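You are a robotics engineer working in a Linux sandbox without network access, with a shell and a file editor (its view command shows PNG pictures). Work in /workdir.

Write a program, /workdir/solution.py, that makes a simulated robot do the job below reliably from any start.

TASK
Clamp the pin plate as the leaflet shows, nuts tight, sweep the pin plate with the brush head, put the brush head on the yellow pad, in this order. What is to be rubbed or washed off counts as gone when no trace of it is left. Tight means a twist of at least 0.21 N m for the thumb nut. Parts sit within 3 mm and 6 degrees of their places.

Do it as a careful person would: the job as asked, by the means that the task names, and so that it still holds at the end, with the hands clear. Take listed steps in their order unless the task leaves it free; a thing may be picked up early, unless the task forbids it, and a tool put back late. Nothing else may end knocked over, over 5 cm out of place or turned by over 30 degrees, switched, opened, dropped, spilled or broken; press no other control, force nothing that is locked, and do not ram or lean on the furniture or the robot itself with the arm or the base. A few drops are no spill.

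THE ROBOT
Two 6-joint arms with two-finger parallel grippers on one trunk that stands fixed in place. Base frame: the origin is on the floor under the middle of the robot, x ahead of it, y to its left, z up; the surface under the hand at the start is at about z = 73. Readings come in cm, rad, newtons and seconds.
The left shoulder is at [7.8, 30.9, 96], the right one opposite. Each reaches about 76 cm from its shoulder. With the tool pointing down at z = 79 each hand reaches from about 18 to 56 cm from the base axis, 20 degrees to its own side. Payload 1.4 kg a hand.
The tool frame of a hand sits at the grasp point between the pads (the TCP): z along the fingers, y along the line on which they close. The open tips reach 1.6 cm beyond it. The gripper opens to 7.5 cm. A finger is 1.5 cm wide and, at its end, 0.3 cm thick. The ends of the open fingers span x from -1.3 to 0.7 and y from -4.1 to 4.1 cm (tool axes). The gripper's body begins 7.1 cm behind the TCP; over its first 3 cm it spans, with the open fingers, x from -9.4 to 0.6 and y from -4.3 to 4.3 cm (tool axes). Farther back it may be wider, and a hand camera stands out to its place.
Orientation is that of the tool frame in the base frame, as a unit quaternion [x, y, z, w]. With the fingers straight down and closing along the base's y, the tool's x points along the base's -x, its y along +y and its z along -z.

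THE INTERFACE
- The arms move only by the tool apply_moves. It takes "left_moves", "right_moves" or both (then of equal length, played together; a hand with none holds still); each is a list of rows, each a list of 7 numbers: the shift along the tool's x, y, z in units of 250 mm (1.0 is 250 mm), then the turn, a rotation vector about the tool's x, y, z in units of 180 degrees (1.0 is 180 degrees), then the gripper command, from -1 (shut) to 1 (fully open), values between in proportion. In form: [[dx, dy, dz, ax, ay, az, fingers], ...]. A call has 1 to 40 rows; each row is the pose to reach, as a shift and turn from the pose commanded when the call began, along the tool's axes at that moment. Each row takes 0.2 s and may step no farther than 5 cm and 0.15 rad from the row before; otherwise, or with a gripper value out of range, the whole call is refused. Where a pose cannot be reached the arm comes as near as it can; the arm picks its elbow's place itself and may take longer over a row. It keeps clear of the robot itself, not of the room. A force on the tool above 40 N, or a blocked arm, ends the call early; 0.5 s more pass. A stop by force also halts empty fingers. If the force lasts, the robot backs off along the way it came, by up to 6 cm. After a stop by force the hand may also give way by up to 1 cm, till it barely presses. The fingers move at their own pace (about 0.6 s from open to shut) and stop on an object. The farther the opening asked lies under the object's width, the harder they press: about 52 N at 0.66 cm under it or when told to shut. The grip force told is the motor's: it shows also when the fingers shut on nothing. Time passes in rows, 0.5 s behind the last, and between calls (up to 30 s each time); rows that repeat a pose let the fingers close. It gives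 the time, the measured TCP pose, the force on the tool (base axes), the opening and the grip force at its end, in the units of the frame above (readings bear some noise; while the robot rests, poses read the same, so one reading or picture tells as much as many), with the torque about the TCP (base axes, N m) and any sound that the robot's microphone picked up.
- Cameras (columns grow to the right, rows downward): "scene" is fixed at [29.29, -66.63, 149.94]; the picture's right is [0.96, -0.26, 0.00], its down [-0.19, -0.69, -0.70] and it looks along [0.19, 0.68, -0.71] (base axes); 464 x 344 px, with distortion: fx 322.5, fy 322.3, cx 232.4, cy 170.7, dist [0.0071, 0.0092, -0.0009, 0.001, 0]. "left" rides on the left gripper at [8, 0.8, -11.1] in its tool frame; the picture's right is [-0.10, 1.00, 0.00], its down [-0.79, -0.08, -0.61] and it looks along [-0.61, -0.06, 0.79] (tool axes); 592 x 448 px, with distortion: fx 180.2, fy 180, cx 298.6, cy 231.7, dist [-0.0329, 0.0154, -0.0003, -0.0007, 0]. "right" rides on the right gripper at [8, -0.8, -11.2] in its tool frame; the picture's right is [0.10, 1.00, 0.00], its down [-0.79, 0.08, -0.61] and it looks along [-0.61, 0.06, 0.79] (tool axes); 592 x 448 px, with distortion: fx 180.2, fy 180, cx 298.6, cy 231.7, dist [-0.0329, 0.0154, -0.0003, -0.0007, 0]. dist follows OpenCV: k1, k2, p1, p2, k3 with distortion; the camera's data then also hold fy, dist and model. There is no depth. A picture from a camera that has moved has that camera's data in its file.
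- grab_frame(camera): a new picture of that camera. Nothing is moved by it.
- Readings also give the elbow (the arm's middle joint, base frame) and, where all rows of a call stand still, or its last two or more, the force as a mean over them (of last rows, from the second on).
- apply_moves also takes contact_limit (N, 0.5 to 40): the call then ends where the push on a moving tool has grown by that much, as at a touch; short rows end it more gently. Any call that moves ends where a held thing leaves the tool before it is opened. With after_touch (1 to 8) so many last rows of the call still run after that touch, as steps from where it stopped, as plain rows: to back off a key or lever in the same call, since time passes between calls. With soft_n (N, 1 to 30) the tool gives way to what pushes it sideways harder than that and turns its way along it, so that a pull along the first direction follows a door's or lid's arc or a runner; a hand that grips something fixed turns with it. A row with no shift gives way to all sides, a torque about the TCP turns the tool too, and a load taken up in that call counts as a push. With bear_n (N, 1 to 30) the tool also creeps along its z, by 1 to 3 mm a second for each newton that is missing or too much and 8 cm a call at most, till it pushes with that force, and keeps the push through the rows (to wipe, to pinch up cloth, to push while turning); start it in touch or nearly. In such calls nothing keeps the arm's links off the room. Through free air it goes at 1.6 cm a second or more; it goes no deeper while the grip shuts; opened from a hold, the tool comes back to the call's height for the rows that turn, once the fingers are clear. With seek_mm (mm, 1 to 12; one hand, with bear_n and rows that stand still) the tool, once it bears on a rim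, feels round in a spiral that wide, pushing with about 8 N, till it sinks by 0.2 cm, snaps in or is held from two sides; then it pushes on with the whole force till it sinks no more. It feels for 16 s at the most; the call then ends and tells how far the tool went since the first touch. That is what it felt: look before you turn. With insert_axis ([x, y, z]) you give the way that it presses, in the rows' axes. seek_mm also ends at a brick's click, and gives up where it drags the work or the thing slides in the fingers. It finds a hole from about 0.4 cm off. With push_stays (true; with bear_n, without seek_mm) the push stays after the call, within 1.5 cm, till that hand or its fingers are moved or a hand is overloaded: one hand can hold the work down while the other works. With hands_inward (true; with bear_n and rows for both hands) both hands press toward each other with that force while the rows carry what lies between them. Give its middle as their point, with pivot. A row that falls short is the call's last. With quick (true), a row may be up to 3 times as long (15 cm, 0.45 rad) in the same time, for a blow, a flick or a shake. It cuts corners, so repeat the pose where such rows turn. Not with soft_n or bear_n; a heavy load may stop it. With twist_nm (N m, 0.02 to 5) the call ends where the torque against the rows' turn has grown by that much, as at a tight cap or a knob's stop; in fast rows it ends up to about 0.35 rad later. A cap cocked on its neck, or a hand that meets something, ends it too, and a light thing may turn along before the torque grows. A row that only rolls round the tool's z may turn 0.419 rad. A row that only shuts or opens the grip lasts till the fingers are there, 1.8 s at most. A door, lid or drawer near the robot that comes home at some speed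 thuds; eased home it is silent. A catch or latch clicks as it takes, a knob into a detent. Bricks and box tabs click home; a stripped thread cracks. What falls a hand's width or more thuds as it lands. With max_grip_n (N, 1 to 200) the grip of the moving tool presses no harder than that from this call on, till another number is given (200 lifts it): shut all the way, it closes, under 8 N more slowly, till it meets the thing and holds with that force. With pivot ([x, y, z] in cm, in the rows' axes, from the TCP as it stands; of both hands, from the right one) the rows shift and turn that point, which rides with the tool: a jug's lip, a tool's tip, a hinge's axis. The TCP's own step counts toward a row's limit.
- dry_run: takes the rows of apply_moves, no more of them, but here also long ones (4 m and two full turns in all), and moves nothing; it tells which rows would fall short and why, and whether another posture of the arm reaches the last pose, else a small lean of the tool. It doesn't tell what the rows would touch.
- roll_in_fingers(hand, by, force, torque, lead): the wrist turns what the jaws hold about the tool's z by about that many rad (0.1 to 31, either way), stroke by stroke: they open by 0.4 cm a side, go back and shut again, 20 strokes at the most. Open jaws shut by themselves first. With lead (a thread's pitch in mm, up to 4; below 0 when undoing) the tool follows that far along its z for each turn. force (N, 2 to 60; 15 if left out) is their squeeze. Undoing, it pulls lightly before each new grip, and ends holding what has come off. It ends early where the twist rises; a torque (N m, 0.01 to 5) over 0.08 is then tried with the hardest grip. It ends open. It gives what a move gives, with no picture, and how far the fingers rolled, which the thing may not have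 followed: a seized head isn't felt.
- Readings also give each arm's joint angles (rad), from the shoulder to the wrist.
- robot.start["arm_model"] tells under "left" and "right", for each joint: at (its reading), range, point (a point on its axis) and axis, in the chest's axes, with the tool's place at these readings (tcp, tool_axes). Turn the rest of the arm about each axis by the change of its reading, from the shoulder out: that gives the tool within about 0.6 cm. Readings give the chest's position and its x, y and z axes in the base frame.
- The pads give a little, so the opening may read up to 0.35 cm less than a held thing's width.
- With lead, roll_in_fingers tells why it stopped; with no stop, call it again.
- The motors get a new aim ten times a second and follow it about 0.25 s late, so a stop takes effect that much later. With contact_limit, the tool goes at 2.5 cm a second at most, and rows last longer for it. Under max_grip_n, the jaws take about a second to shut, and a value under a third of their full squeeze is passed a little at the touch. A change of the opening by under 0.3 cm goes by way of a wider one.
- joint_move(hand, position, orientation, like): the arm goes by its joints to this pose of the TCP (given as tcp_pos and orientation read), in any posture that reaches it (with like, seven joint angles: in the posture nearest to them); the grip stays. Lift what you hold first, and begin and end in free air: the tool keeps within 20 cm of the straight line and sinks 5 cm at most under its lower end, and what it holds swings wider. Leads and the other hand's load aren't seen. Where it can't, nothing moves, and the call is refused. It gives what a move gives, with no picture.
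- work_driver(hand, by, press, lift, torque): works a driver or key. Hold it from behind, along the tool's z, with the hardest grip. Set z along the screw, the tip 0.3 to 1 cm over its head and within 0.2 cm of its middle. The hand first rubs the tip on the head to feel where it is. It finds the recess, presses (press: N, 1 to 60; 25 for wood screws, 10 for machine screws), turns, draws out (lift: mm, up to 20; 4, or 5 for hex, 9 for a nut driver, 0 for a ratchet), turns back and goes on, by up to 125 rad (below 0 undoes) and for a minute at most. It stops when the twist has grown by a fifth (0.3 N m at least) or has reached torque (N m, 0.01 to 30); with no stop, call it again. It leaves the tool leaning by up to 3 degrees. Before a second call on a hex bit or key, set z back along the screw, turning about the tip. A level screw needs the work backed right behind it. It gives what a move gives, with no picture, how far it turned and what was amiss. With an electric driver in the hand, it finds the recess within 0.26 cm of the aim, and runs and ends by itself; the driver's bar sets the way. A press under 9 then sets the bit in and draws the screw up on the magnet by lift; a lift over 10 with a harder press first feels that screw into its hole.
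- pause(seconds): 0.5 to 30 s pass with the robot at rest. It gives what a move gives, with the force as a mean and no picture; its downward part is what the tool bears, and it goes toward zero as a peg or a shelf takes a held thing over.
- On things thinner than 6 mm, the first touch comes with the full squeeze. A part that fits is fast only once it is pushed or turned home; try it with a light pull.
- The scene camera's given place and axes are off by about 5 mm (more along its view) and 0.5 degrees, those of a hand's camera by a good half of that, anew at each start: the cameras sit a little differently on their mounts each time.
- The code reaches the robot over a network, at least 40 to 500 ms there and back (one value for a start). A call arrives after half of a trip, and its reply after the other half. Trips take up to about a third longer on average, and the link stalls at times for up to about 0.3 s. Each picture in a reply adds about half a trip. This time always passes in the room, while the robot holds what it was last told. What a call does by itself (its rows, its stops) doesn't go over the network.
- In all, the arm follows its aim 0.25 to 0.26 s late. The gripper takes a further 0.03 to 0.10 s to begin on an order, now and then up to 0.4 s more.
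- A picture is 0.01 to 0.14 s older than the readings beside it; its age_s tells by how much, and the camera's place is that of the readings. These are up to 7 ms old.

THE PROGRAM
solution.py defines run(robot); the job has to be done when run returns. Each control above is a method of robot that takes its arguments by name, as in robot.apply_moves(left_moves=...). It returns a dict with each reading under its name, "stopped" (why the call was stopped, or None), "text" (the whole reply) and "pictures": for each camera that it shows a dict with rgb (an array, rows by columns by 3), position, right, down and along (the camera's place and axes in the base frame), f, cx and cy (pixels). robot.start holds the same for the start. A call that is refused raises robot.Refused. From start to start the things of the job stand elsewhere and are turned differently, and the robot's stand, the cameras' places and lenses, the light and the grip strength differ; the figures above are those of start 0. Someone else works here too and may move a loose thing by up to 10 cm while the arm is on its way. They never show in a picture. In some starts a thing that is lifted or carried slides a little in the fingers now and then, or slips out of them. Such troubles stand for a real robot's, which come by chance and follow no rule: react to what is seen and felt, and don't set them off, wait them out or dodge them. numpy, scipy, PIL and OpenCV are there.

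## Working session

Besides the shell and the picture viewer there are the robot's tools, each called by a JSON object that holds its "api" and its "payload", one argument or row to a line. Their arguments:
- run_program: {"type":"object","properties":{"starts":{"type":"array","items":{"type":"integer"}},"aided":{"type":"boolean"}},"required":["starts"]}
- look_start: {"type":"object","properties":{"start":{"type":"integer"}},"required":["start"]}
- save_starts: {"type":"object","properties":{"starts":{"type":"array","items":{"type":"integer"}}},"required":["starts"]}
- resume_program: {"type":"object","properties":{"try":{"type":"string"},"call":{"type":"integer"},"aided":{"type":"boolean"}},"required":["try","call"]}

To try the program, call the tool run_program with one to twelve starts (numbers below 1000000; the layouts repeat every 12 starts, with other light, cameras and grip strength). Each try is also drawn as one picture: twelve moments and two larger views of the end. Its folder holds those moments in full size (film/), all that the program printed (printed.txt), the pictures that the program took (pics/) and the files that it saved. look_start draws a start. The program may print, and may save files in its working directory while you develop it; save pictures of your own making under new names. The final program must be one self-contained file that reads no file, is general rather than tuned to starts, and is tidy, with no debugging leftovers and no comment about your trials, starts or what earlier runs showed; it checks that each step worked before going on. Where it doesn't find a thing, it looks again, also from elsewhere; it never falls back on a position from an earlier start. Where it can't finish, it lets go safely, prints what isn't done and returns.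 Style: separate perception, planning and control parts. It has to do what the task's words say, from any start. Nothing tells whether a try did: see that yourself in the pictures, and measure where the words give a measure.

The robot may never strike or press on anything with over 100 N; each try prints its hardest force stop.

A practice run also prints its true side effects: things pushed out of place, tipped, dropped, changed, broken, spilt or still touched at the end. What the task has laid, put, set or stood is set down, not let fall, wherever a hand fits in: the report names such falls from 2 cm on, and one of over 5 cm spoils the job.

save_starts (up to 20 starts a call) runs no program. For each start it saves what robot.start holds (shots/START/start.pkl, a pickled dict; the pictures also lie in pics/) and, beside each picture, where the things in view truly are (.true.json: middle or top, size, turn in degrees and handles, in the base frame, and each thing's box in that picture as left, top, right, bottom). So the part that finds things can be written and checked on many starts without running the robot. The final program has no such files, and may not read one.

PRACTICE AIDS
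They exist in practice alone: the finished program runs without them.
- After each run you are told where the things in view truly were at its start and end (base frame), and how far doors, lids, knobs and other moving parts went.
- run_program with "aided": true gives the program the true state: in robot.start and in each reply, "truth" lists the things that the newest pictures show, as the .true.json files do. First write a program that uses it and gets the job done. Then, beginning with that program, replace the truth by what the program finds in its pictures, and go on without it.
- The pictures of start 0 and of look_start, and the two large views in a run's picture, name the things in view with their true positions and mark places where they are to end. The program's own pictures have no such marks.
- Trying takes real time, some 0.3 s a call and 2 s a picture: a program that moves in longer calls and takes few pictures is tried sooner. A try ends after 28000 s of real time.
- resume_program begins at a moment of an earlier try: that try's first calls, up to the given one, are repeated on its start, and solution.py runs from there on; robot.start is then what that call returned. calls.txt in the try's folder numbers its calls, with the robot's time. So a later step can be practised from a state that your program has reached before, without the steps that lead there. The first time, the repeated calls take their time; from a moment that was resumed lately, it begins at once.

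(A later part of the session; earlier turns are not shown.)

```bash
cd /workdir/dev; cat src/44_colour.py src/46_detect.py
```

```text
# --------------------------------------------------------------------------------------
# Perception: colours, and what speaks for a part at each pixel.
# --------------------------------------------------------------------------------------

# Middle and spread of each tint as log(red / green), log(blue / green) and log brightness.
TINTS = {
    "mat": ((-0.29, 0.07, 4.48), (0.045, 0.03, 0.2)), "wood": ((0.14, -0.31, 4.74), (0.04, 0.05, 0.2)),
    "sheet": ((-0.41, -0.22, 4.42), (0.05, 0.05, 0.2)), "pad": ((0.12, -1.1, 4.72), (0.035, 0.17, 0.13)),
    "steel": ((-0.04, -0.02, 4.78), (0.03, 0.03, 0.22)), "white": ((-0.02, -0.06, 5.14), (0.03, 0.03, 0.17)),
    "hole": ((-0.03, -0.04, 3.9), (0.06, 0.06, 0.5)), "ring": ((0.12, -0.6, 4.4), (0.08, 0.25, 0.45)),
    "grey": ((-0.04, -0.03, 4.35), (0.06, 0.06, 0.65)), "black": ((-0.04, -0.03, 3.5), (0.1, 0.1, 0.4)),
    "slate": ((-0.06, -0.09, 4.1), (0.06, 0.05, 0.5)), "bright": ((-0.04, -0.02, 5.1), (0.035, 0.035, 0.38)),
    "brass": ((0.17, -0.75, 4.3), (0.09, 0.22, 0.42)), "orange": ((0.34, -0.8, 4.25), (0.06, 0.22, 0.34)),
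    "red": ((0.92, -0.1, 3.9), (0.22, 0.12, 0.38)), "green": ((-0.77, -0.52, 3.85), (0.13, 0.1, 0.4)),
    "collar": ((0.32, -0.7, 4.3), (0.06, 0.22, 0.34)),
    "blue": ((-0.38, 0.52, 4.3), (0.09, 0.09, 0.42)), "sheen": ((-0.04, -0.02, 4.25), (0.06, 0.06, 0.27)),
}
PART_TINTS = ("grey", "black", "brass", "orange", "red", "green", "blue")
MAT_RGB = (62.0, 86.0, 93.0)


@functools.lru_cache
def pixel_rays(size, focal, centre, lens):
    """The direction of each pixel in the camera's axes."""
    pixels = np.stack(np.meshgrid(*map(np.arange, size)), -1).astype(np.float32)
    matrix = np.array([[focal[0], 0, centre[0]], [0, focal[1], centre[1]], [0, 0, 1]])
    flat = cv2.undistortPointsIter(pixels.reshape(-1, 1, 2), matrix, np.array(lens), None, None, (1, 25, 0))
    return unit(np.dstack([flat.reshape(pixels.shape), np.ones(size[::-1])]))


def bare_bench(view):
    """For each pixel, the number of the tint that the bench and its fitted parts show there, and the distance."""
    rays = pixel_rays(*map(tuple, (view.size, view.focal, view.centre, view.lens))) @ view.pose[:3, :3].T
    fall = np.maximum(-rays[..., 2], 1e-3)
    grey = list(TINTS).index("grey")
    tints = np.array([list(TINTS).index(patch.colour) for patch in PATCHES])
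    tops = np.array([patch.top for patch in PATCHES])
    expected, distance = np.full(fall.shape, grey), view.eye[2] / fall
    for level in (0.0, MAT.top, 1.4, RACK_TOP, 2.7, 3.3, BASE_TOP):
        depth = (view.eye[2] - level) / fall
        points = view.eye + rays * depth[..., None]
        patch = PATCH_MAP[Relief.cells(points)]
        hit = tops[patch] > level - 0.01 if level else TABLE.covers(points)
        expected[hit] = np.where(tops[patch[hit]] < level + 0.11, tints[patch[hit]], grey)
        distance[hit] = depth[hit]
    for part in sorted(view.backdrop, key=lambda part: part.pose[2, 3]):
        expected[view.mask(part.solid, 0) > 0] = list(TINTS).index(part.kind.tints[-1])
    return expected, distance.astype(np.float32)


def colour_features(rgb):
    logs = np.log(np.asarray(rgb, np.float32) + 12)
    return np.stack([logs[..., 0] - logs[..., 1], logs[..., 2] - logs[..., 1], logs.mean(-1)], -1)


def tint_rgb(tint):
    red, blue, light = TINTS[tint][0]
    return (np.exp(np.array([red, 0, blue]) + light - (red + blue) / 3) - 12).astype(np.float32)


def density(features, middle, spread):
    misses = features - np.float32(middle)
    base = 1 + (misses * misses) @ np.float32(0.2 / np.square(spread))
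    return np.float32(0.07 / np.prod(spread)) / (base * base) ** 2


class Colours:
    """A view's colours, balanced on the mat, set against what the bare bench would show."""

    def __init__(self, view):
        expected, self.depth = bare_bench(view)
        on_mat = (expected == list(TINTS).index("mat")) & (view.covered == 0) & (self.depth < 60)
        on_mat &= length(colour_features(view.image)[..., :2] - TINTS["mat"][0][:2]) < 0.18
        self.image = view.image
        self.gain = np.float32(MAT_RGB / np.median(view.image[on_mat], 0) if on_mat.sum() > 300 else 1)
        features, bare = colour_features(self.image * self.gain), np.array([tint_rgb(tint) for tint in TINTS])[expected]
        self.bare = cv2.GaussianBlur(np.rint(bare).astype(np.uint8), (0, 0), 1.2)
        border = np.minimum(np.abs(self.bare - np.rint(bare)).max(2) / 3, 1)
        self.rest = 0.15 * sum(density(features, *TINTS[tint]) for tint in PART_TINTS) / len(PART_TINTS) + 0.01
        self.rest += border * density(features, colour_features(self.bare), (0.1, 0.16, 0.22))
        for number in np.unique(expected):
            self.rest += cv2.blur((expected == number).astype(np.float32), (3, 3)) * density(features, *list(TINTS.values())[number])
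        self.recent = {}

    def likeness(self, tint):
        """How like a tint each pixel is. A part's rim blurs into the bench, and black steel mirrors it."""
        features, bare, (middle, spread) = colour_features(self.image * self.gain), np.float32(self.bare), TINTS[tint]
        total = density(features, middle, spread)
        for share, weight in ((0.78, 0.3), (0.55, 0.1)):
            blurred = colour_features(share * tint_rgb(tint) + (1 - share) * bare)
            total += weight * density(features, blurred, np.maximum(np.multiply(spread, (0.8, 0.9, 0.55)), (0, 0.18, 0)))
        if tint == "black":
            total += 0.15 * density(features, *TINTS["sheen"]) + 0.4 * density(features, colour_features(0.18 * bare), (0.08, 0.2, 0.25))
        return total

    def evidence(self, tint):
        """From -1 where a pixel surely is not of a part with this tint, to 1 where it surely is."""
        if tint not in self.recent:
            likeness = self.likeness(tint)
            self.recent = dict([*self.recent.items()][-2:] + [(tint, (likeness - self.rest) / (likeness + self.rest))])
        return self.recent[tint]


# --------------------------------------------------------------------------------------
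# Perception: finding the parts.
# --------------------------------------------------------------------------------------

def resting_turns(kind):
    """The ways in which a part can lie on a level surface."""
    turns = [np.eye(4), turn("y" if kind.round else "x", np.pi / 2)]
    if kind in (BUTTON, STOP, NUT):
        turns.append(turn("y", np.pi))
    return np.array(turns)


def seated(kind, hole):
    """The pose of a peg whose stem is in a hole."""
    return shift(*hole, FLOOR.at(hole) - STEM + kind.half[2])


def doubt(across, height, tilt, heading):
    """The covariance of a pose from its standard deviations in bench axes."""
    return np.diag(np.square([across, across, height, tilt, tilt, heading]))


class Search:
    """Looks for parts in a set of views. Parts that are known hide what lies behind them."""

    def __init__(self, views, support, clutter=None, known=(), leniency=0.0):
        self.views, self.support, self.clutter, self.leniency = views, support, clutter or support, leniency
        self.footing = support.widened(-0.375)
        self.hidden = [view.covered.copy() for view in views]
        self.random = np.random.default_rng(0)
        for part in known:
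            self.explain(part)

    def explain(self, part):
        self.clutter = self.clutter.covered_with(part.solid)
        for view, hidden in zip(self.views, self.hidden):
            hidden |= view.mask(part.solid, 1)

    def votes(self, points, tint):
        """The views' mean evidence that points lie inside something of a tint."""
        total, weight = np.zeros(points.shape[:-1]), np.full(points.shape[:-1], 0.15)
        for view, hidden in zip(self.views, self.hidden):
            pixels, distance = view.project(points), length(points - view.eye)
            layers = np.dstack([view.colours.evidence(tint), view.colours.depth, hidden])
            evidence, depth, covered = np.moveaxis(view.sample(layers, pixels), -1, 0)
            seen = ((pixels > 0) & (pixels < view.size - 1)).all(-1) & (covered < 0.5) & (distance < depth + 0.5)
            share = seen * np.minimum(1, (28 / distance) ** 2)
            total, weight = total + share * evidence, weight + share
        return total / weight

    def spots(self, kind, allowed, count):
        """The places where most speaks for the part's tint."""
        places = Relief.PLACES[::3, ::3]
        use = allowed[::3, ::3]
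        levels = np.arange(0.3, min(2 * kind.radius, 3.5), 0.7)
        points = np.c_[places[use], self.support.at(places[use])] + levels[:, None, None] * UP
        score = np.zeros(use.shape, np.float32)
        score[use] = np.maximum(self.votes(points, kind.tints[-1]) - 0.1, 0).sum(0) / len(levels)
        score = cv2.GaussianBlur(score, (0, 0), 1.2 * kind.half[1]) - 0.7 * cv2.GaussianBlur(score, (0, 0), 3 * kind.radius)
        spots = []
        while len(spots) < count and score.max() > 0.02:
            spots.append(places[np.unravel_index(score.argmax(), score.shape)])
            score[length(places - spots[-1]) < kind.radius] = 0
        return spots

    def uneven(self, spot, radius):
        """Whether there is anything near a spot that a part could lean on."""
        around = np.linspace(0.6, 1, 5)[:, None, None] * ring(radius, 0)[:, :2]
        return np.ptp(self.clutter.at(spot + around)) > 0.3

    def rough_poses(self, kind, spot):
        """Unlike poses near a spot that fill the most votes, each with whether the part lies level."""
        cell, reach = max(0.2, kind.radius / 18), kind.radius + max(1.0, 0.7 * kind.radius)
        low = np.r_[spot - reach, self.support.at(spot) - 0.8]
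        shape = np.ceil(np.array([2 * reach, 2 * reach, min(2 * kind.radius + 1.6, 11)]) / cell).astype(int)
        grid = low + cell * np.moveaxis(np.indices(shape), 0, -1)
        volumes = {tint: self.votes(grid, tint) for tint in kind.filling}

        def rated(poses):
            poses[..., 2, 3] -= self.support.gap(poses, kind.rim)
            score = 0
            for tint, points in kind.filling.items():
                index = np.clip(np.rint((place(poses, points) - low) / cell).astype(int), 0, shape - 1)
                score = score + volumes[tint][tuple(np.moveaxis(index, -1, 0))].mean(-1)
            return score / len(volumes)

        def climbed(poses, freedom):
            for scale in np.geomspace(1, 0.08, 18):
                steps = self.random.normal(size=(len(poses), 9, 5)) * scale * 0.35
                steps[:, 0] = 0
                trials = np.repeat(poses[:, None], 9, 1)
                trials[..., :2, 3] += steps[..., :2] * kind.radius
                turns = Rotation.from_rotvec((steps[..., 2:] * freedom).reshape(-1, 3)).as_matrix()
                trials[..., :3, :3] = turns.reshape(-1, 9, 3, 3) @ trials[..., :3, :3]
                scores = rated(trials)
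                poses = trials[np.arange(len(poses)), scores.argmax(1)]
            return poses, scores.max(1)

        def best_unlike(poses, scores, count):
            kept = []
            for k in np.argsort(-scores):
                if len(kept) < count and scores[k] > 0 and not any(alike(kind, poses[k], other) for other in kept):
                    kept.append(poses[k])
            return kept

        guesses = [(seated(kind, hole), True) for hole in SOCKETS.get(kind, ()) if length(spot - hole) < 1.5]
        seeds = []
        for rest in resting_turns(kind):
            upright = kind.round and abs(rest[2, 2]) > 0.5
            poses, scores = climbed(shift(*spot) @ turn("z", np.arange(4 if upright else 12) * np.pi / 6) @ rest, (0, 0, 1))
            guesses += [(pose, True) for pose in best_unlike(poses, scores, 1 if upright else 2)]
            seeds += list(poses)
        if kind is WASHER and length(spot - WASHER_STANDS).min() < 1.6:
            guesses.append((shift(*min(WASHER_STANDS, key=lambda stand: length(spot - stand)), STAND_TOP + kind.half[2]), True))
        if guesses and self.uneven(spot, kind.radius + 1):
            if not kind.round:
                seeds += list(guesses[0][0] @ turn("x", np.arange(24) * np.pi / 12))
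            guesses += [(pose, False) for pose in best_unlike(*climbed(np.array(seeds), (1, 1, 1)), 2 if kind.round else 3)]
        return guesses

    def sights(self, kind, pose, count=6):
        """The nearest views that show most of a part, each with the mask of what hides it."""
        points = place(pose, kind.rim)
        sights = [(view, hidden) for view, hidden in zip(self.views, self.hidden) if view.shows(points, hidden).mean() > 0.45]
        return sorted(sights, key=lambda sight: length(sight[0].eye - pose[:3, 3]))[:count]

    def refined(self, kind, pose, level):
        """The pose fitted to the part's outline, first by its tint and then by the picture's edges."""
        sights = self.sights(kind, pose)
        across = 0.12 * max(2.5, kind.radius)
        spread = doubt(across, 0.01, 0.002, 0.3) if level else doubt(across, across / 3, 0.12, 0.3)
        pose = fit_outline(kind, pose, spread, sights, (5, 3), by_tint=True)
        gap = self.footing.gap(pose, kind.rim)
        if level and abs(gap) < 1:
            pose = shift(z=-gap) @ pose
        return fit_outline(kind, pose, spread, sights, (2.5, 1.5, 1))

    def rating(self, kind, pose):
        """How well the part's tints fill its outline and end there: 1 at best, 0 or less if it is not there."""
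        total, weight = 0.0, 0.2
        for view, hidden in self.sights(kind, pose, 8):
            solid = kind.solid(pose)
            whole = view.mask(solid, 0)
            left, top, width, height = cv2.boundingRect(whole)
            window = np.s_[max(top - 6, 0):top + height + 6, max(left - 6, 0):left + width + 6]
            filled = np.full(whole[window].shape, -1.0)
            for piece, tint in zip(solid, kind.tints):
                filled = np.where(view.mask([piece], 0)[window], np.maximum(filled, view.colours.evidence(tint)[window]), filled)
            free = (hidden[window] == 0) & (view.colours.depth[window] > length(view.eye - pose[:3, 3]) - kind.radius)
            distance = cv2.distanceTransform(1 - whole[window], cv2.DIST_L2, 3)
            within, around = free & (distance == 0), free & (distance > 1.5) & (distance < 5)
            if within.any() and around.any():
                spill = np.maximum(view.colours.evidence(kind.tints[-1])[window][around], 0).mean()
                share = min(1, (28 / length(view.eye - pose[:3, 3])) ** 2) * within.sum() / whole.sum()
                inward = np.minimum(cv2.distanceTransform(whole[window], cv2.DIST_L2, 3), 2.5) - 0.7
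                total, weight = total + share * (np.average(filled[within], weights=inward[within]) - spill), weight + share
        return total / weight

    def propped(self, kind, pose):
        """Whether something could hold up the raised side of a tilted part."""
        points = place(pose, kind.rim)
        props = self.clutter.at(points[:, None] + ring(0.35, 0, 8)).max(1)
        lowest = np.average(points, 0, np.exp((points[:, 2].min() - points[:, 2]) / 0.03))
        raised = (points - pose[:3, 3]) @ unit((pose[:3, 3] - lowest) * (1, 1, 0)) > 0
        return (raised & (props > points[:, 2] - 0.2) & (props > self.support.at(lowest) + 0.2)).any()

    def best_of(self, kind, guesses):
        """The best merit and pose that guesses lead to. A level pose is preferred."""
        def judged(pose, level):
            pose = self.refined(kind, pose, level)
            if kind is WASHER and not level and length(pose[:2, 3] - WASHER_STANDS).min() < 0.6:
                pose, level = self.refined(kind, shift(*pose[:2, 3], STAND_TOP + kind.half[2]), True), True
            merit = self.rating(kind, pose) + outline_agreement(kind, pose, self.sights(kind, pose))
            if not level and self.footing.gap(pose, kind.rim) < -0.25:
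                merit -= 0.5
            return merit - (0 if level else 0.12 if self.propped(kind, pose) else 0.4), pose

        best = max([judged(*guess) for guess in guesses], key=first, default=(-1, None))
        if best[0] > 0.2 and self.uneven(best[1][:2, 3], kind.radius + 0.5):
            return max(best, judged(best[1], False), key=first)
        return best

    def strap_lead(self, pose):
        """By how much the places of a strap's holes look darker than they would with the strap end for end."""
        lead = 0.0
        for (view, hidden), face in itertools.product(zip(self.views, self.hidden), (-1, 1)):
            holes = np.array([ring(0.15, face * STRAP.half[2], 6) + (*hole, 0) for hole in (STRAP_STUD_HOLE, STRAP_HEEL_HOLE)])
            points = place(pose, np.array([holes, holes * (-1, 1, 1)]))
            light = np.log(view.sample(view.image, view.project(points)).sum(-1).mean(-1) + 20)
            toward = view.eye - pose[:3, 3]
            weight = max(face * unit(toward) @ pose[:3, 2] - 0.2, 0) * min(1, (28 / length(toward)) ** 2)
            lead += weight * (view.shows(points, hidden).all((0, 2)) * (light[1] - light[0])).sum()
        return lead

    def right_way_round(self, kind, pose, trust=0.0):
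        """The pose with a two-faced part's z up, and with a strap's x toward its end hole."""
        if (kind.reversible or kind is PLATE) and pose[2, 2] < 0:
            pose = pose @ turn("x", np.pi)
        if kind is STRAP: note("   lead %.2f" % self.strap_lead(pose))  #D
        return pose @ turn("z", np.pi) if kind is STRAP and self.strap_lead(pose) < -trust else pose

    def accepts(self, kind, merit, pose):
        return merit > 0.6 - self.leniency and self.rating(kind, pose) > 0.15 - self.leniency

    def find(self, kind, count, region, handicap):
        """Finds up to so many parts of a kind in a region. A pose's handicap counts against it among its rivals."""
        allowed = region & (Relief(self.clutter.heights - self.support.heights).widened(0.5).heights < 0.1)
        finds, sure = [], []
        for tried, spot in enumerate(self.spots(kind, allowed, count + 10)):
            if tried > count + 1 and len(sure) >= count:
                break
            merit, pose = self.best_of(kind, self.rough_poses(kind, spot))
            if self.accepts(kind, merit, pose) and allowed[Relief.cells(pose[:3, 3])]:
                finds.append((merit - handicap(kind, pose, merit), merit, pose))
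                if finds[-1][0] > 1 and all(length(pose[:3, 3] - other[:3, 3]) > kind.width for other in sure):
                    sure.append(pose)
        parts = []
        for rank, merit, pose in sorted(finds, key=first, reverse=True):
            if len(parts) < count and np.isfinite(rank) and self.accepts(kind, merit, pose):
                parts.append(Part(kind, self.right_way_round(kind, pose)))
                self.explain(parts[-1])
                parts[-1].merit = merit  #D
        return parts


def alike(kind, pose, other):
    """Whether two poses of a part look much the same."""
    cosines = (pose[:3, :3] * other[:3, :3]).sum(0)
    upright = abs(cosines[2]) if kind.reversible or kind is PLATE else cosines[2]
    return length(pose[:3, 3] - other[:3, 3]) < 0.3 * kind.radius and upright > 0.9 and (kind.round or abs(cosines[0]) > 0.9)


def find_furnishings(views):
    """The leaflet and the tray as convex pieces, from the grey places of the table."""
    places = Relief.PLACES[::3, ::3]
    grey = Search(views, FLOOR).votes(np.dstack([places, FLOOR.at(places)]), "grey").astype(np.float32)
    offsets = np.moveaxis(np.indices((101, 141)), 0, -1) * 3 * Relief.CELL - np.array([50, 70]) * 3 * Relief.CELL
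    best = (-np.inf, None)
    for yaw in np.radians(np.arange(-30, 31)):
        back, along = np.moveaxis(offsets @ turn("z", yaw)[:2, :2], -1, 0)
        footprint = (back > 0) & (back < 5) & (np.abs(along) < LEAFLET_WIDTH / 2)
        border = (back > -3) & (back < 5) & (np.abs(along) < LEAFLET_WIDTH / 2 + 3)
        score = cv2.filter2D(grey, -1, (2.0 * footprint - border).astype(np.float32)) * (places[..., 0] > 14)
        if score.max() > best[0]:
            best = (score.max(), shift(*places[np.unravel_index(score.argmax(), score.shape)]) @ turn("z", yaw))
    side = (-LEAFLET_WIDTH / 2 - 0.5, LEAFLET_WIDTH / 2 + 0.5)
    leaflet = place(best[1], np.vstack([corners((-0.3, 18), side, [0]), corners((12.5, 18), side, [27])]))
    beside = (grey > 0.5) & (places[..., 1] < -MAT.half[1]) & (np.abs(places[..., 0]) < 20)
    tray = places[cv2.morphologyEx(beside.astype(np.uint8), cv2.MORPH_OPEN, np.ones((12, 12), np.uint8)) > 0]
    if not len(tray):
        return [leaflet]
    return [leaflet, corners(*zip(tray.min(0) - 0.3, tray.max(0) + 0.3), (0, TRAY_TOP))]
```

```bash
cd /workdir/dev; cat src/50_scene.py src/55_grips.py
```

```text
# --------------------------------------------------------------------------------------
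# Perception: what is known to be on the bench.
# --------------------------------------------------------------------------------------

def levelled(kind, pose):
    """The pose turned into the nearest one in which the part lies level."""
    axis = pose[:3, 2]
    wanted = np.sign(axis[2]) * UP if abs(axis[2]) > 0.7 else unit(axis * (1, 1, 0))
    pose = nudged(pose, np.r_[0, 0, 0, vector_between(axis, wanted)])
    if not kind.round:
        pose = nudged(pose, np.r_[0, 0, 0, vector_between(pose[:3, 0], pose[:3, 0] * (1, 1, 0))])
    return pose


class Scene:
    """The furnishings, the parts whose places are known, and those that were forgotten as doubtful.

    leniency grows with each search of the whole bench that leaves a part missing.
    """

    def __init__(self):
        self.furnishings, self.parts, self.forgotten, self.leniency = [], [], [], 0.0

    def forget(self, parts):
        self.parts = [part for part in self.parts if part not in parts]
        self.forgotten += parts

    def doubts(self, kind, pose):
        """How often a part of a kind has been forgotten at a place."""
        return sum(part.kind is kind and length((part.pose - pose)[:3, 3]) < 1 for part in self.forgotten)

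    def loose(self):
        return [part for part in self.parts if not part.fitted]

    def missing(self):
        """How many parts of each kind have no known place."""
        counts = {kind: kind.count - sum(part.kind is kind for part in self.parts) for kind in KINDS}
        return {kind: count for kind, count in counts.items() if count}

    def complete(self, kind):
        return sum(part.fitted and part.kind is kind for part in self.parts) == kind.count

    def solids(self, *without):
        return STUD_SOLIDS + [piece for part in self.parts if part not in without for piece in part.solid]

    def relief(self, *without):
        return FLOOR.covered_with(self.furnishings + self.solids(*without))

    def support(self):
        """What a loose part can lie on."""
        return FLOOR.covered_with([part.solid[0] for part in self.parts if part.fitted and part.kind is PLATE])

    def search(self, views, around=None):
        """Looks for the missing parts in views: everywhere, or within a hand's move around a place."""
        def handicap(kind, pose, merit):
            doubts = self.doubts(kind, pose)
            return 0.2 * min(doubts, 2) if around is None or doubts < 3 or merit > 1 else np.inf

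        region = TABLE.covers(Relief.PLACES) & (Relief.PLACES[..., 0] < 32) & (np.abs(Relief.PLACES[..., 1]) < 60)
        region &= NOTHING.covered_with(self.furnishings).widened(0.6).heights < -1
        if around is not None:
            region &= length(Relief.PLACES - around[:2]) < 16
        search = Search(views, self.support(), FLOOR.covered_with(self.furnishings + STUD_SOLIDS), self.parts, self.leniency)
        for kind, count in self.missing().items():
            self.parts += search.find(kind, count, region, handicap)
        if around is None and self.missing():
            self.leniency = min(self.leniency + 0.08, 0.24)

    def close_search(self, part, views):
        """A search in which the hand and the other parts hide what they stand in front of."""
        search = Search(views, self.support(), self.relief(part), leniency=self.leniency)
        foot = place(part.pose, part.kind.rim)[:, 2].min()
        others = [piece for other in self.parts if other is not part for piece in other.solid if piece[:, 2].max() > foot + 0.3]
        for view, hidden in zip(views, search.hidden):
            distance = length((part.pose[:3, 3] - view.eye)[:2])
            hidden |= view.mask([piece for piece in others if length((piece.mean(0) - view.eye)[:2]) < distance], 1)
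        return search

    def refit(self, part, views):
        """Fits a loose part anew to close views. Tells whether it is still about where it was."""
        kind, search = part.kind, self.close_search(part, views)
        guesses = [(levelled(kind, part.pose), True)]
        if length(step_between(guesses[0][0], part.pose)[3:]) > 0.05:
            guesses.append((part.pose, False))
        if kind is PIN and abs(part.pose[2, 2]) < 0.7:
            guesses += [(pose @ turn("x", np.pi), level) for pose, level in guesses]
        merit, pose = search.best_of(kind, guesses)
        note("refit", kind.name, f"merit {merit:.2f}", step=step_between(part.pose, pose), pose=pose, kind=kind)  #D
        if not search.accepts(kind, merit, pose):
            return False
        part.pose = search.right_way_round(kind, pose, trust=0.1) if kind is STRAP else pose
        return True

    def vanished(self, view, around):
        """The loose parts near a place that a view shows to be no longer where they were."""
        gone = []
        for part in self.loose():
            if length(part.pose[:3, 3] - around) < 15 and not part.confirmed:
                search = self.close_search(part, [view])
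                if view.shows(place(part.pose, part.kind.rim), search.hidden[0]).mean() > 0.7:
                    rating = search.rating(part.kind, part.pose)
                    if rating < 0.25: note("   low", part.kind.name, f"{rating:.2f}", pose=part.pose, kind=part.kind)  #D
                    if rating < -0.1:
                        gone.append(part)
        return gone

    def shown(self, part, views, faintly=False):
        """Whether views show a part where it is thought to be."""
        kind, pose, search = part.kind, part.pose, self.close_search(part, views)
        sights = search.sights(kind, pose)
        fitted = fit_outline(kind, pose, doubt(0.2, 0.01, 0.01, 0.1), sights, (3, 2, 1.5, 1))
        rating, agreement = search.rating(kind, fitted), outline_agreement(kind, fitted, sights)
        note("sits", kind.name, f"rating {rating:.2f} agreement {agreement:.2f}", step=step_between(pose, fitted), pose=pose, kind=kind)  #D
        clear = rating + agreement > 0.1 if faintly else rating > 0 and agreement > 0.3
        return bool(clear and length(fitted[:3, 3] - pose[:3, 3]) < 0.3)


def height_on_stud(goal, view):
    """How far above its seat a view shows a round part on its stud."""
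    heights = np.arange(-0.2, goal.depth, 0.05)
    return max(heights[outline_scores(view, goal.kind, goal.pose, heights[:, None] * UP).argmax()], 0.0)


def outline_scores(view, kind, pose, offsets):
    """How much speaks for a part's outline in a view, for each of some shifts of its pose."""
    points, normals = silhouette(view, kind.solid(pose), 1.0)
    points = points + offsets[:, None]
    pixels = view.project(points)
    evidence = functools.reduce(np.maximum, [view.colours.evidence(tint) for tint in kind.filling])
    inside, outside = (view.sample(view.image, pixels + side * normals) for side in (-1.0, 1.0))
    contrast = np.minimum(length((inside - outside) / (inside + outside + 20)) / 0.2, 1)
    ending = view.sample(evidence, pixels - 1.5 * normals) - view.sample(evidence, pixels + 1.5 * normals)
    return ((contrast - 0.5 + 0.3 * ending) * view.shows(points, view.covered)).sum(1)


def fit_in_hand(kind, hold, views):
    """Where a part lies in the fingers of the first view's hand, given where it was thought to.

    It may have slid between the pads, and a long part may have swung too. The hand's own camera
    cannot tell a slide along its line of sight: that is left to a second view, if there is one.
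    """
    tool = views[0].tool
    sight = unit((hold[:3, 3] - place(inverse(tool), views[0].eye)) * (1, 0, 1))
    axes = tool[:3, :3] @ np.array([np.cross((0, 1, 0), sight), (0, 1, 0), sight]).T
    spread = np.diag(np.square((0.1, 0.03, 0.04, 0.003, 0.003 if kind.round else 0.05, 0.003)))
    spread = np.kron(np.eye(2), axes) @ spread @ np.kron(np.eye(2), axes).T
    steps = np.arange(-8, 9) * 0.1

    def merits(pose, across):
        slides, step = corners(across, [0], steps) @ axes.T, step_between(tool @ hold, pose)
        unlikely = np.log1p(length(step[:3] + slides) ** 2 / 0.15 ** 2) + 3 * np.log1p(length(step[3:]) ** 2 / 0.04 ** 2)
        own, *others = [outline_scores(view, kind, pose, slides).reshape(len(across), -1) for view in views]
        return own.max(1).repeat(len(steps)) + np.ravel(sum(others)) - 2.0 * unlikely, slides

    guesses = []
    for swing in np.radians([0] if kind.round else np.arange(-36, 37, 6)):
        pose = tool @ shift(*PINCH) @ turn("y", swing) @ shift(*-PINCH) @ hold
        scores, slides = merits(pose, steps)
        guesses.append((scores.max(), shift(*slides[scores.argmax()]) @ pose))
    sights = [(view, view.covered) for view in views]
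    guesses = [tool @ hold] + [pose for _, pose in sorted(guesses, key=first, reverse=True)[:3]]
    fits = [fit_outline(kind, guess, spread, sights) for guess in guesses]
    pose = max(fits, key=lambda pose: merits(pose, [0])[0][len(steps) // 2])
    note("  in hand", len(views), [float(round(outline_agreement(kind, pose, [sight]), 2)) for sight in sights], step=step_between(hold, inverse(tool) @ pose), pose=pose, kind=kind)  #D
    return inverse(tool) @ pose


PLATE_FACE = np.stack(np.meshgrid(np.arange(-2.5, 2.51, 0.1), np.arange(-5.2, 5.21, 0.1), [PLATE_TOP]), -1)[:, :, 0]


def plate_shades(view):
    """The log brightness of the clamped plate's top between its pins; not a number where it is hidden."""
    light = np.log(view.sample(view.image, view.project(PLATE_FACE)).mean(-1) + 12)
    shades = cv2.GaussianBlur(cv2.morphologyEx(light, cv2.MORPH_OPEN, np.ones((7, 7), np.uint8)), (0, 0), 3)
    return np.where(view.shows(PLATE_FACE, view.covered), shades, np.nan)


def unevenness(shades):
    """How far the lightest place stands out."""
    return np.nanmax(shades) - np.nanmedian(shades)
# --------------------------------------------------------------------------------------
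# Planning: ways to hold a part, and what it costs to use them at a place.
# --------------------------------------------------------------------------------------

PINCH = np.array([0.0, 0.0, 0.95])
PAD_EDGES = ConvexHull([(-0.59, 1.57), (0.59, 1.57), (0.33, -0.6), (-2.3, -0.6)]).equations
JAW_PLAY = 1.1
LEAST_SLACK = 0.05


def surface_points(piece, spacing):
    """Points all over a piece that is given by eight corners."""
    cube = piece.reshape(2, 2, 2, 3)
    counts = [int(np.ceil(length(np.diff(cube, axis=axis)).max() / spacing)) + 1 for axis in range(3)]
    weights = [np.linspace((1, 0), (0, 1), count) for count in counts]
    outer = np.ones(counts, bool)
    outer[1:-1, 1:-1, 1:-1] = False
    return np.einsum("ia,jb,kc,abcd->ijkd", *weights, cube)[outer]


@functools.cache
def hand_points(opening):
    """Points on the fingertips, on the rest of the fingers, and on the hand's body."""
    fingers = finger_pieces(opening)
    return [np.vstack([surface_points(piece, spacing) for piece in pieces])
            for pieces, spacing in ((fingers[::2], 0.4), (fingers[1::2], 0.8), (HAND_BODY, 1.6))]


@dataclass
class Handle:
    """Two opposite faces of a part. The jaws shut along the y of any of the frames.

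    half gives a face's half sizes in x and z, and full the count of its points that makes a sure hold.
    The pads may be shifted along x by the offsets, and pitched about y by the pitches.
    """
    frames: np.ndarray
    width: float
    half: tuple
    offsets: tuple
    full: int
    price: float = 0.0
    pitches: tuple = tuple(range(-180, 180, 5))


def handles_of(kind):
    piece = kind.pieces[kind.handle]
    middle, half = shift(*piece.mean(0)), np.ptp(piece, axis=0) / 2
    sides = turn("z", [0, np.pi])
    if kind is BRUSH:
        shoulders = np.concatenate([shift(x, 0, -2.125) @ turn("x", np.pi / 2) @ sides for x in (-2.3, 2.3)])
        return [Handle(middle @ turn("z", np.arange(12) * np.pi / 6), kind.width, (0.0, half[2]), (0,), 36),
                Handle(shoulders, 4.75, (0.8, 1.42), (0,), 300)]
    if not kind.round:
        return [Handle(sides, kind.width, half[::2], (-0.6, 0, 0.6) if kind is PLATE else (-2.4, -1.2, 0, 1.2, 2.4), 300)]
    ends = Handle(turn("x", np.pi / 2) @ sides, 2 * kind.half[2], (0.0, 0.2), (-0.3, 0, 0.3), 8, 3.0, (-5, 0, 5))
    return [Handle(middle[None], kind.width, (0.0, half[2]), (-0.45, -0.33, -0.18, 0, 0.18, 0.33, 0.45), 26), ends]


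def pad_contact(tool, face):
    """How many points of a part's face lie well within the pads."""
    within = -(place(inverse(tool), face)[:, ::2] @ PAD_EDGES[:, :2].T + PAD_EDGES[:, 2]).max(1)
    return np.clip(within / 0.25, 0, 1).sum()


def keeps_off(kind, tool, width):
    """Whether the hand touches a part nowhere but with its pads."""
    points = place(tool, np.vstack(hand_points(width + 0.3))[::3])
    points = points[(np.abs(points) < kind.half).all(1)]
    return not (len(points) and kind.contains(points).any())


def grips_on(kind, handle):
    """Tool poses in a part's frame that hold it by a handle, with their costs and the width."""
    half_long, half_high = handle.half
    heights = np.linspace(-1, 1, 13 if kind is STRAP else 11 if kind.round else 7) * (half_high + 0.3)
    offset, height, pitch = corners(handle.offsets, heights, np.radians(handle.pitches)).T
    tools = shift(offset, 0, height) @ tool_turn(0, pitch) @ shift(*-PINCH)
    face = corners(np.linspace(-half_long, half_long, int(half_long / 0.08) + 1), [0], np.arange(0.025 - half_high, half_high, 0.05))
    contact = np.array([pad_contact(tool, face) for tool in tools])
    contact = np.minimum(contact / min(contact.max(), handle.full), 1)
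    firm = contact > (0.18 if kind is STRAP else 0.3)
    costs = handle.price + 4 * (1 - contact) + np.abs(offset) * (0.25 if kind is STRAP else 1.0) + 0.3 * np.abs(height) * (kind is BRUSH)
    tools = (handle.frames[:, None] @ tools[firm]).reshape(-1, 4, 4)
    usable = [kind.round or keeps_off(kind, tool, handle.width) for tool in tools]
    return tools[usable], np.tile(costs[firm], len(handle.frames))[usable], np.full(sum(usable), handle.width)


@functools.cache
def grips_for(kind):
    return [np.concatenate(column) for column in zip(*[grips_on(kind, handle) for handle in handles_of(kind)])]


def symmetries(kind):
    """The turns that leave a part as it was."""
    turns = turn("z", np.arange(24) * np.pi / 12 if kind.round else [0] if kind is STRAP else [0, np.pi])
    return np.concatenate([turns, turn("x", np.pi) @ turns]) if kind.reversible else turns


def reach_costs(model, tools, rise, fitting=False):
    """What it costs an arm to take up tool poses and to move straight up from them.

    A stretched arm is unsteady, which matters most for fitting a part.
    """
    gap = model.trunk_gap(tools)
    costs = np.where(gap > 0, np.maximum(1 - gap / 2.5, 0), np.inf)
    for pose, extent in model.shunned:
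        apart = (length(tools[:, :3, 3] - pose[:3, 3]) / extent) ** 2 + (3 - (tools * pose)[:, :3, :3].sum((1, 2))) / 0.35 ** 2
        costs += 6 * np.exp(-apart)
    for height in (0.0, rise):
        joints = model.joints_at(shift(z=height) @ tools, rounds=0)
        slack, stretch = slack_of(joints), np.maximum(1 - (joints[:, 2] - JOINT_LOW[2]) / 0.3, 0)
        strain = 1.2 * np.maximum(1 - slack / 0.3, 0) ** 2 + (18 if fitting else 2) * stretch ** 2 + 0.08 * joints[:, 5] ** 2
        costs += np.where(slack > LEAST_SLACK, strain, np.inf)
    return costs


def crowding_costs(tools, obstacles, width, opening):
    """What it costs to have the hand, shut to a width or open, at tool poses among obstacles."""
    tips, shanks, body = hand_points(opening)
    tips = np.vstack([tips, hand_points(width)[0]])
    tests = [(body, 1.0, 0.3, np.inf), (tips, 0.125, 0.02, np.inf), (shanks, 0.375, 0.15, np.inf), (tips, 0.125, 0.1, 1.0),
             (tips, 0.25, 0.2, 1.5), (tips, 0.5, 0.2, 1.0), (tips, 0.875, 0.3, 0.5),
             (shanks, 0.875, 0.6, 1.0), (body, 1.5, 1.0, 1.0)]
    costs = np.zeros(len(tools))
    for points, margin, headroom, price in tests:
        live = np.flatnonzero(np.isfinite(costs))
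        costs[live[obstacles.widened(margin).gap(tools[live], points) < headroom]] += price
    return costs


class Site:
    """A place where a part rests, with the cost of holding it there for each arm and grip.

    depth is how far the part slides straight down into the place, and sway how far it is moved to
    either side along y there. The hand comes straight down, and then goes along its fingers by
    run_up. The costs leave out what stands around until check has been called for a grip.
    """

    def __init__(self, kind, pose, depth, obstacles, models, price=0.0, sway=0.0, run_up=0.0):
        self.kind, self.pose, self.depth, self.obstacles = kind, pose, depth, obstacles
        self.sway, self.run_up = sway, run_up
        self.poses = pose @ symmetries(kind)
        self.grips, grip_costs, self.widths = grips_for(kind)
        self.checked = np.zeros(len(self.grips), bool)

        downward = -self.grips[:, :3, 2] @ self.poses[:, 2, :3].T
        grip, posed = np.nonzero(downward > 0.45)
        clear = FLOOR.gap(self.poses[posed] @ self.grips[grip], np.vstack(hand_pieces(kind.width + JAW_PLAY))) > 0.02
        self.grip, self.posed = grip[clear], posed[clear]
        tools = self.poses[self.posed] @ self.grips[self.grip]
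        self.options = price + grip_costs[self.grip] / 2 + 3 * (1 + tools[:, 2, 2]) + 0.6 * sway * tools[:, 0, 1] ** 2
        self.options = self.options + [np.max([reach_costs(model, way, depth + 1.5, depth > 1) for way in self.extremes(tools)], 0)
                                       for model in models]
        self.sum_up()

    def extremes(self, tools):
        """The ends of the ways that the hand goes here."""
        return [shift(y=y) @ tools @ shift(z=-back) for y in {-self.sway, 0.0, self.sway} for back in {0.0, self.run_up}]

    def sum_up(self):
        live = np.isfinite(self.options).any(0)
        self.options, self.grip, self.posed = self.options[:, live], self.grip[live], self.posed[live]
        self.costs = np.full((len(self.options), len(self.grips)), np.inf, np.float32)
        for costs, options in zip(self.costs, self.options):
            np.minimum.at(costs, self.grip, options)

    def check(self, grips):
        fresh = np.isin(self.grip, grips) & ~self.checked[self.grip]
        self.checked[grips] = True
        if fresh.any():
            itself = NOTHING.covered_with(self.kind.solid(self.pose)).widened(0.25)
            for width in np.unique(self.widths):
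                rows = np.flatnonzero(fresh & (self.widths[self.grip] == width))
                tools = self.poses[self.posed[rows]] @ self.grips[self.grip[rows]]
                free = itself.gap(tools @ shift(z=-self.run_up), np.vstack(hand_points(width + JAW_PLAY))) > 0.1
                for back in np.arange(self.run_up, 0, -0.7):
                    backed = self.grips[self.grip[rows]] @ shift(z=-back)
                    free &= np.array([keeps_off(self.kind, grip, width + 0.4) for grip in backed], bool)
                crowding = [crowding_costs(way, self.obstacles, width, width + JAW_PLAY) for way in self.extremes(tools)]
                self.options[:, rows] += np.where(free, np.max(crowding, 0), np.inf)
            self.sum_up()

    def only(self, arm, grip):
        """The same site for a part that is already held."""
        site = copy.copy(self)
        site.options = np.where((np.arange(len(self.options)) == arm)[:, None] & (self.grip == grip), self.options, np.inf)
        site.sum_up()
        return site

    def charge(self, costs):
        """Adds a cost for each arm and grip."""
        self.options += costs[:, self.grip]
        self.sum_up()

    def best_pose(self, arm, grip):
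        """Which of the part's equal poses suits a grip best."""
        return self.poses[self.posed[np.where(self.grip == grip, self.options[arm], np.inf).argmin()]]
```

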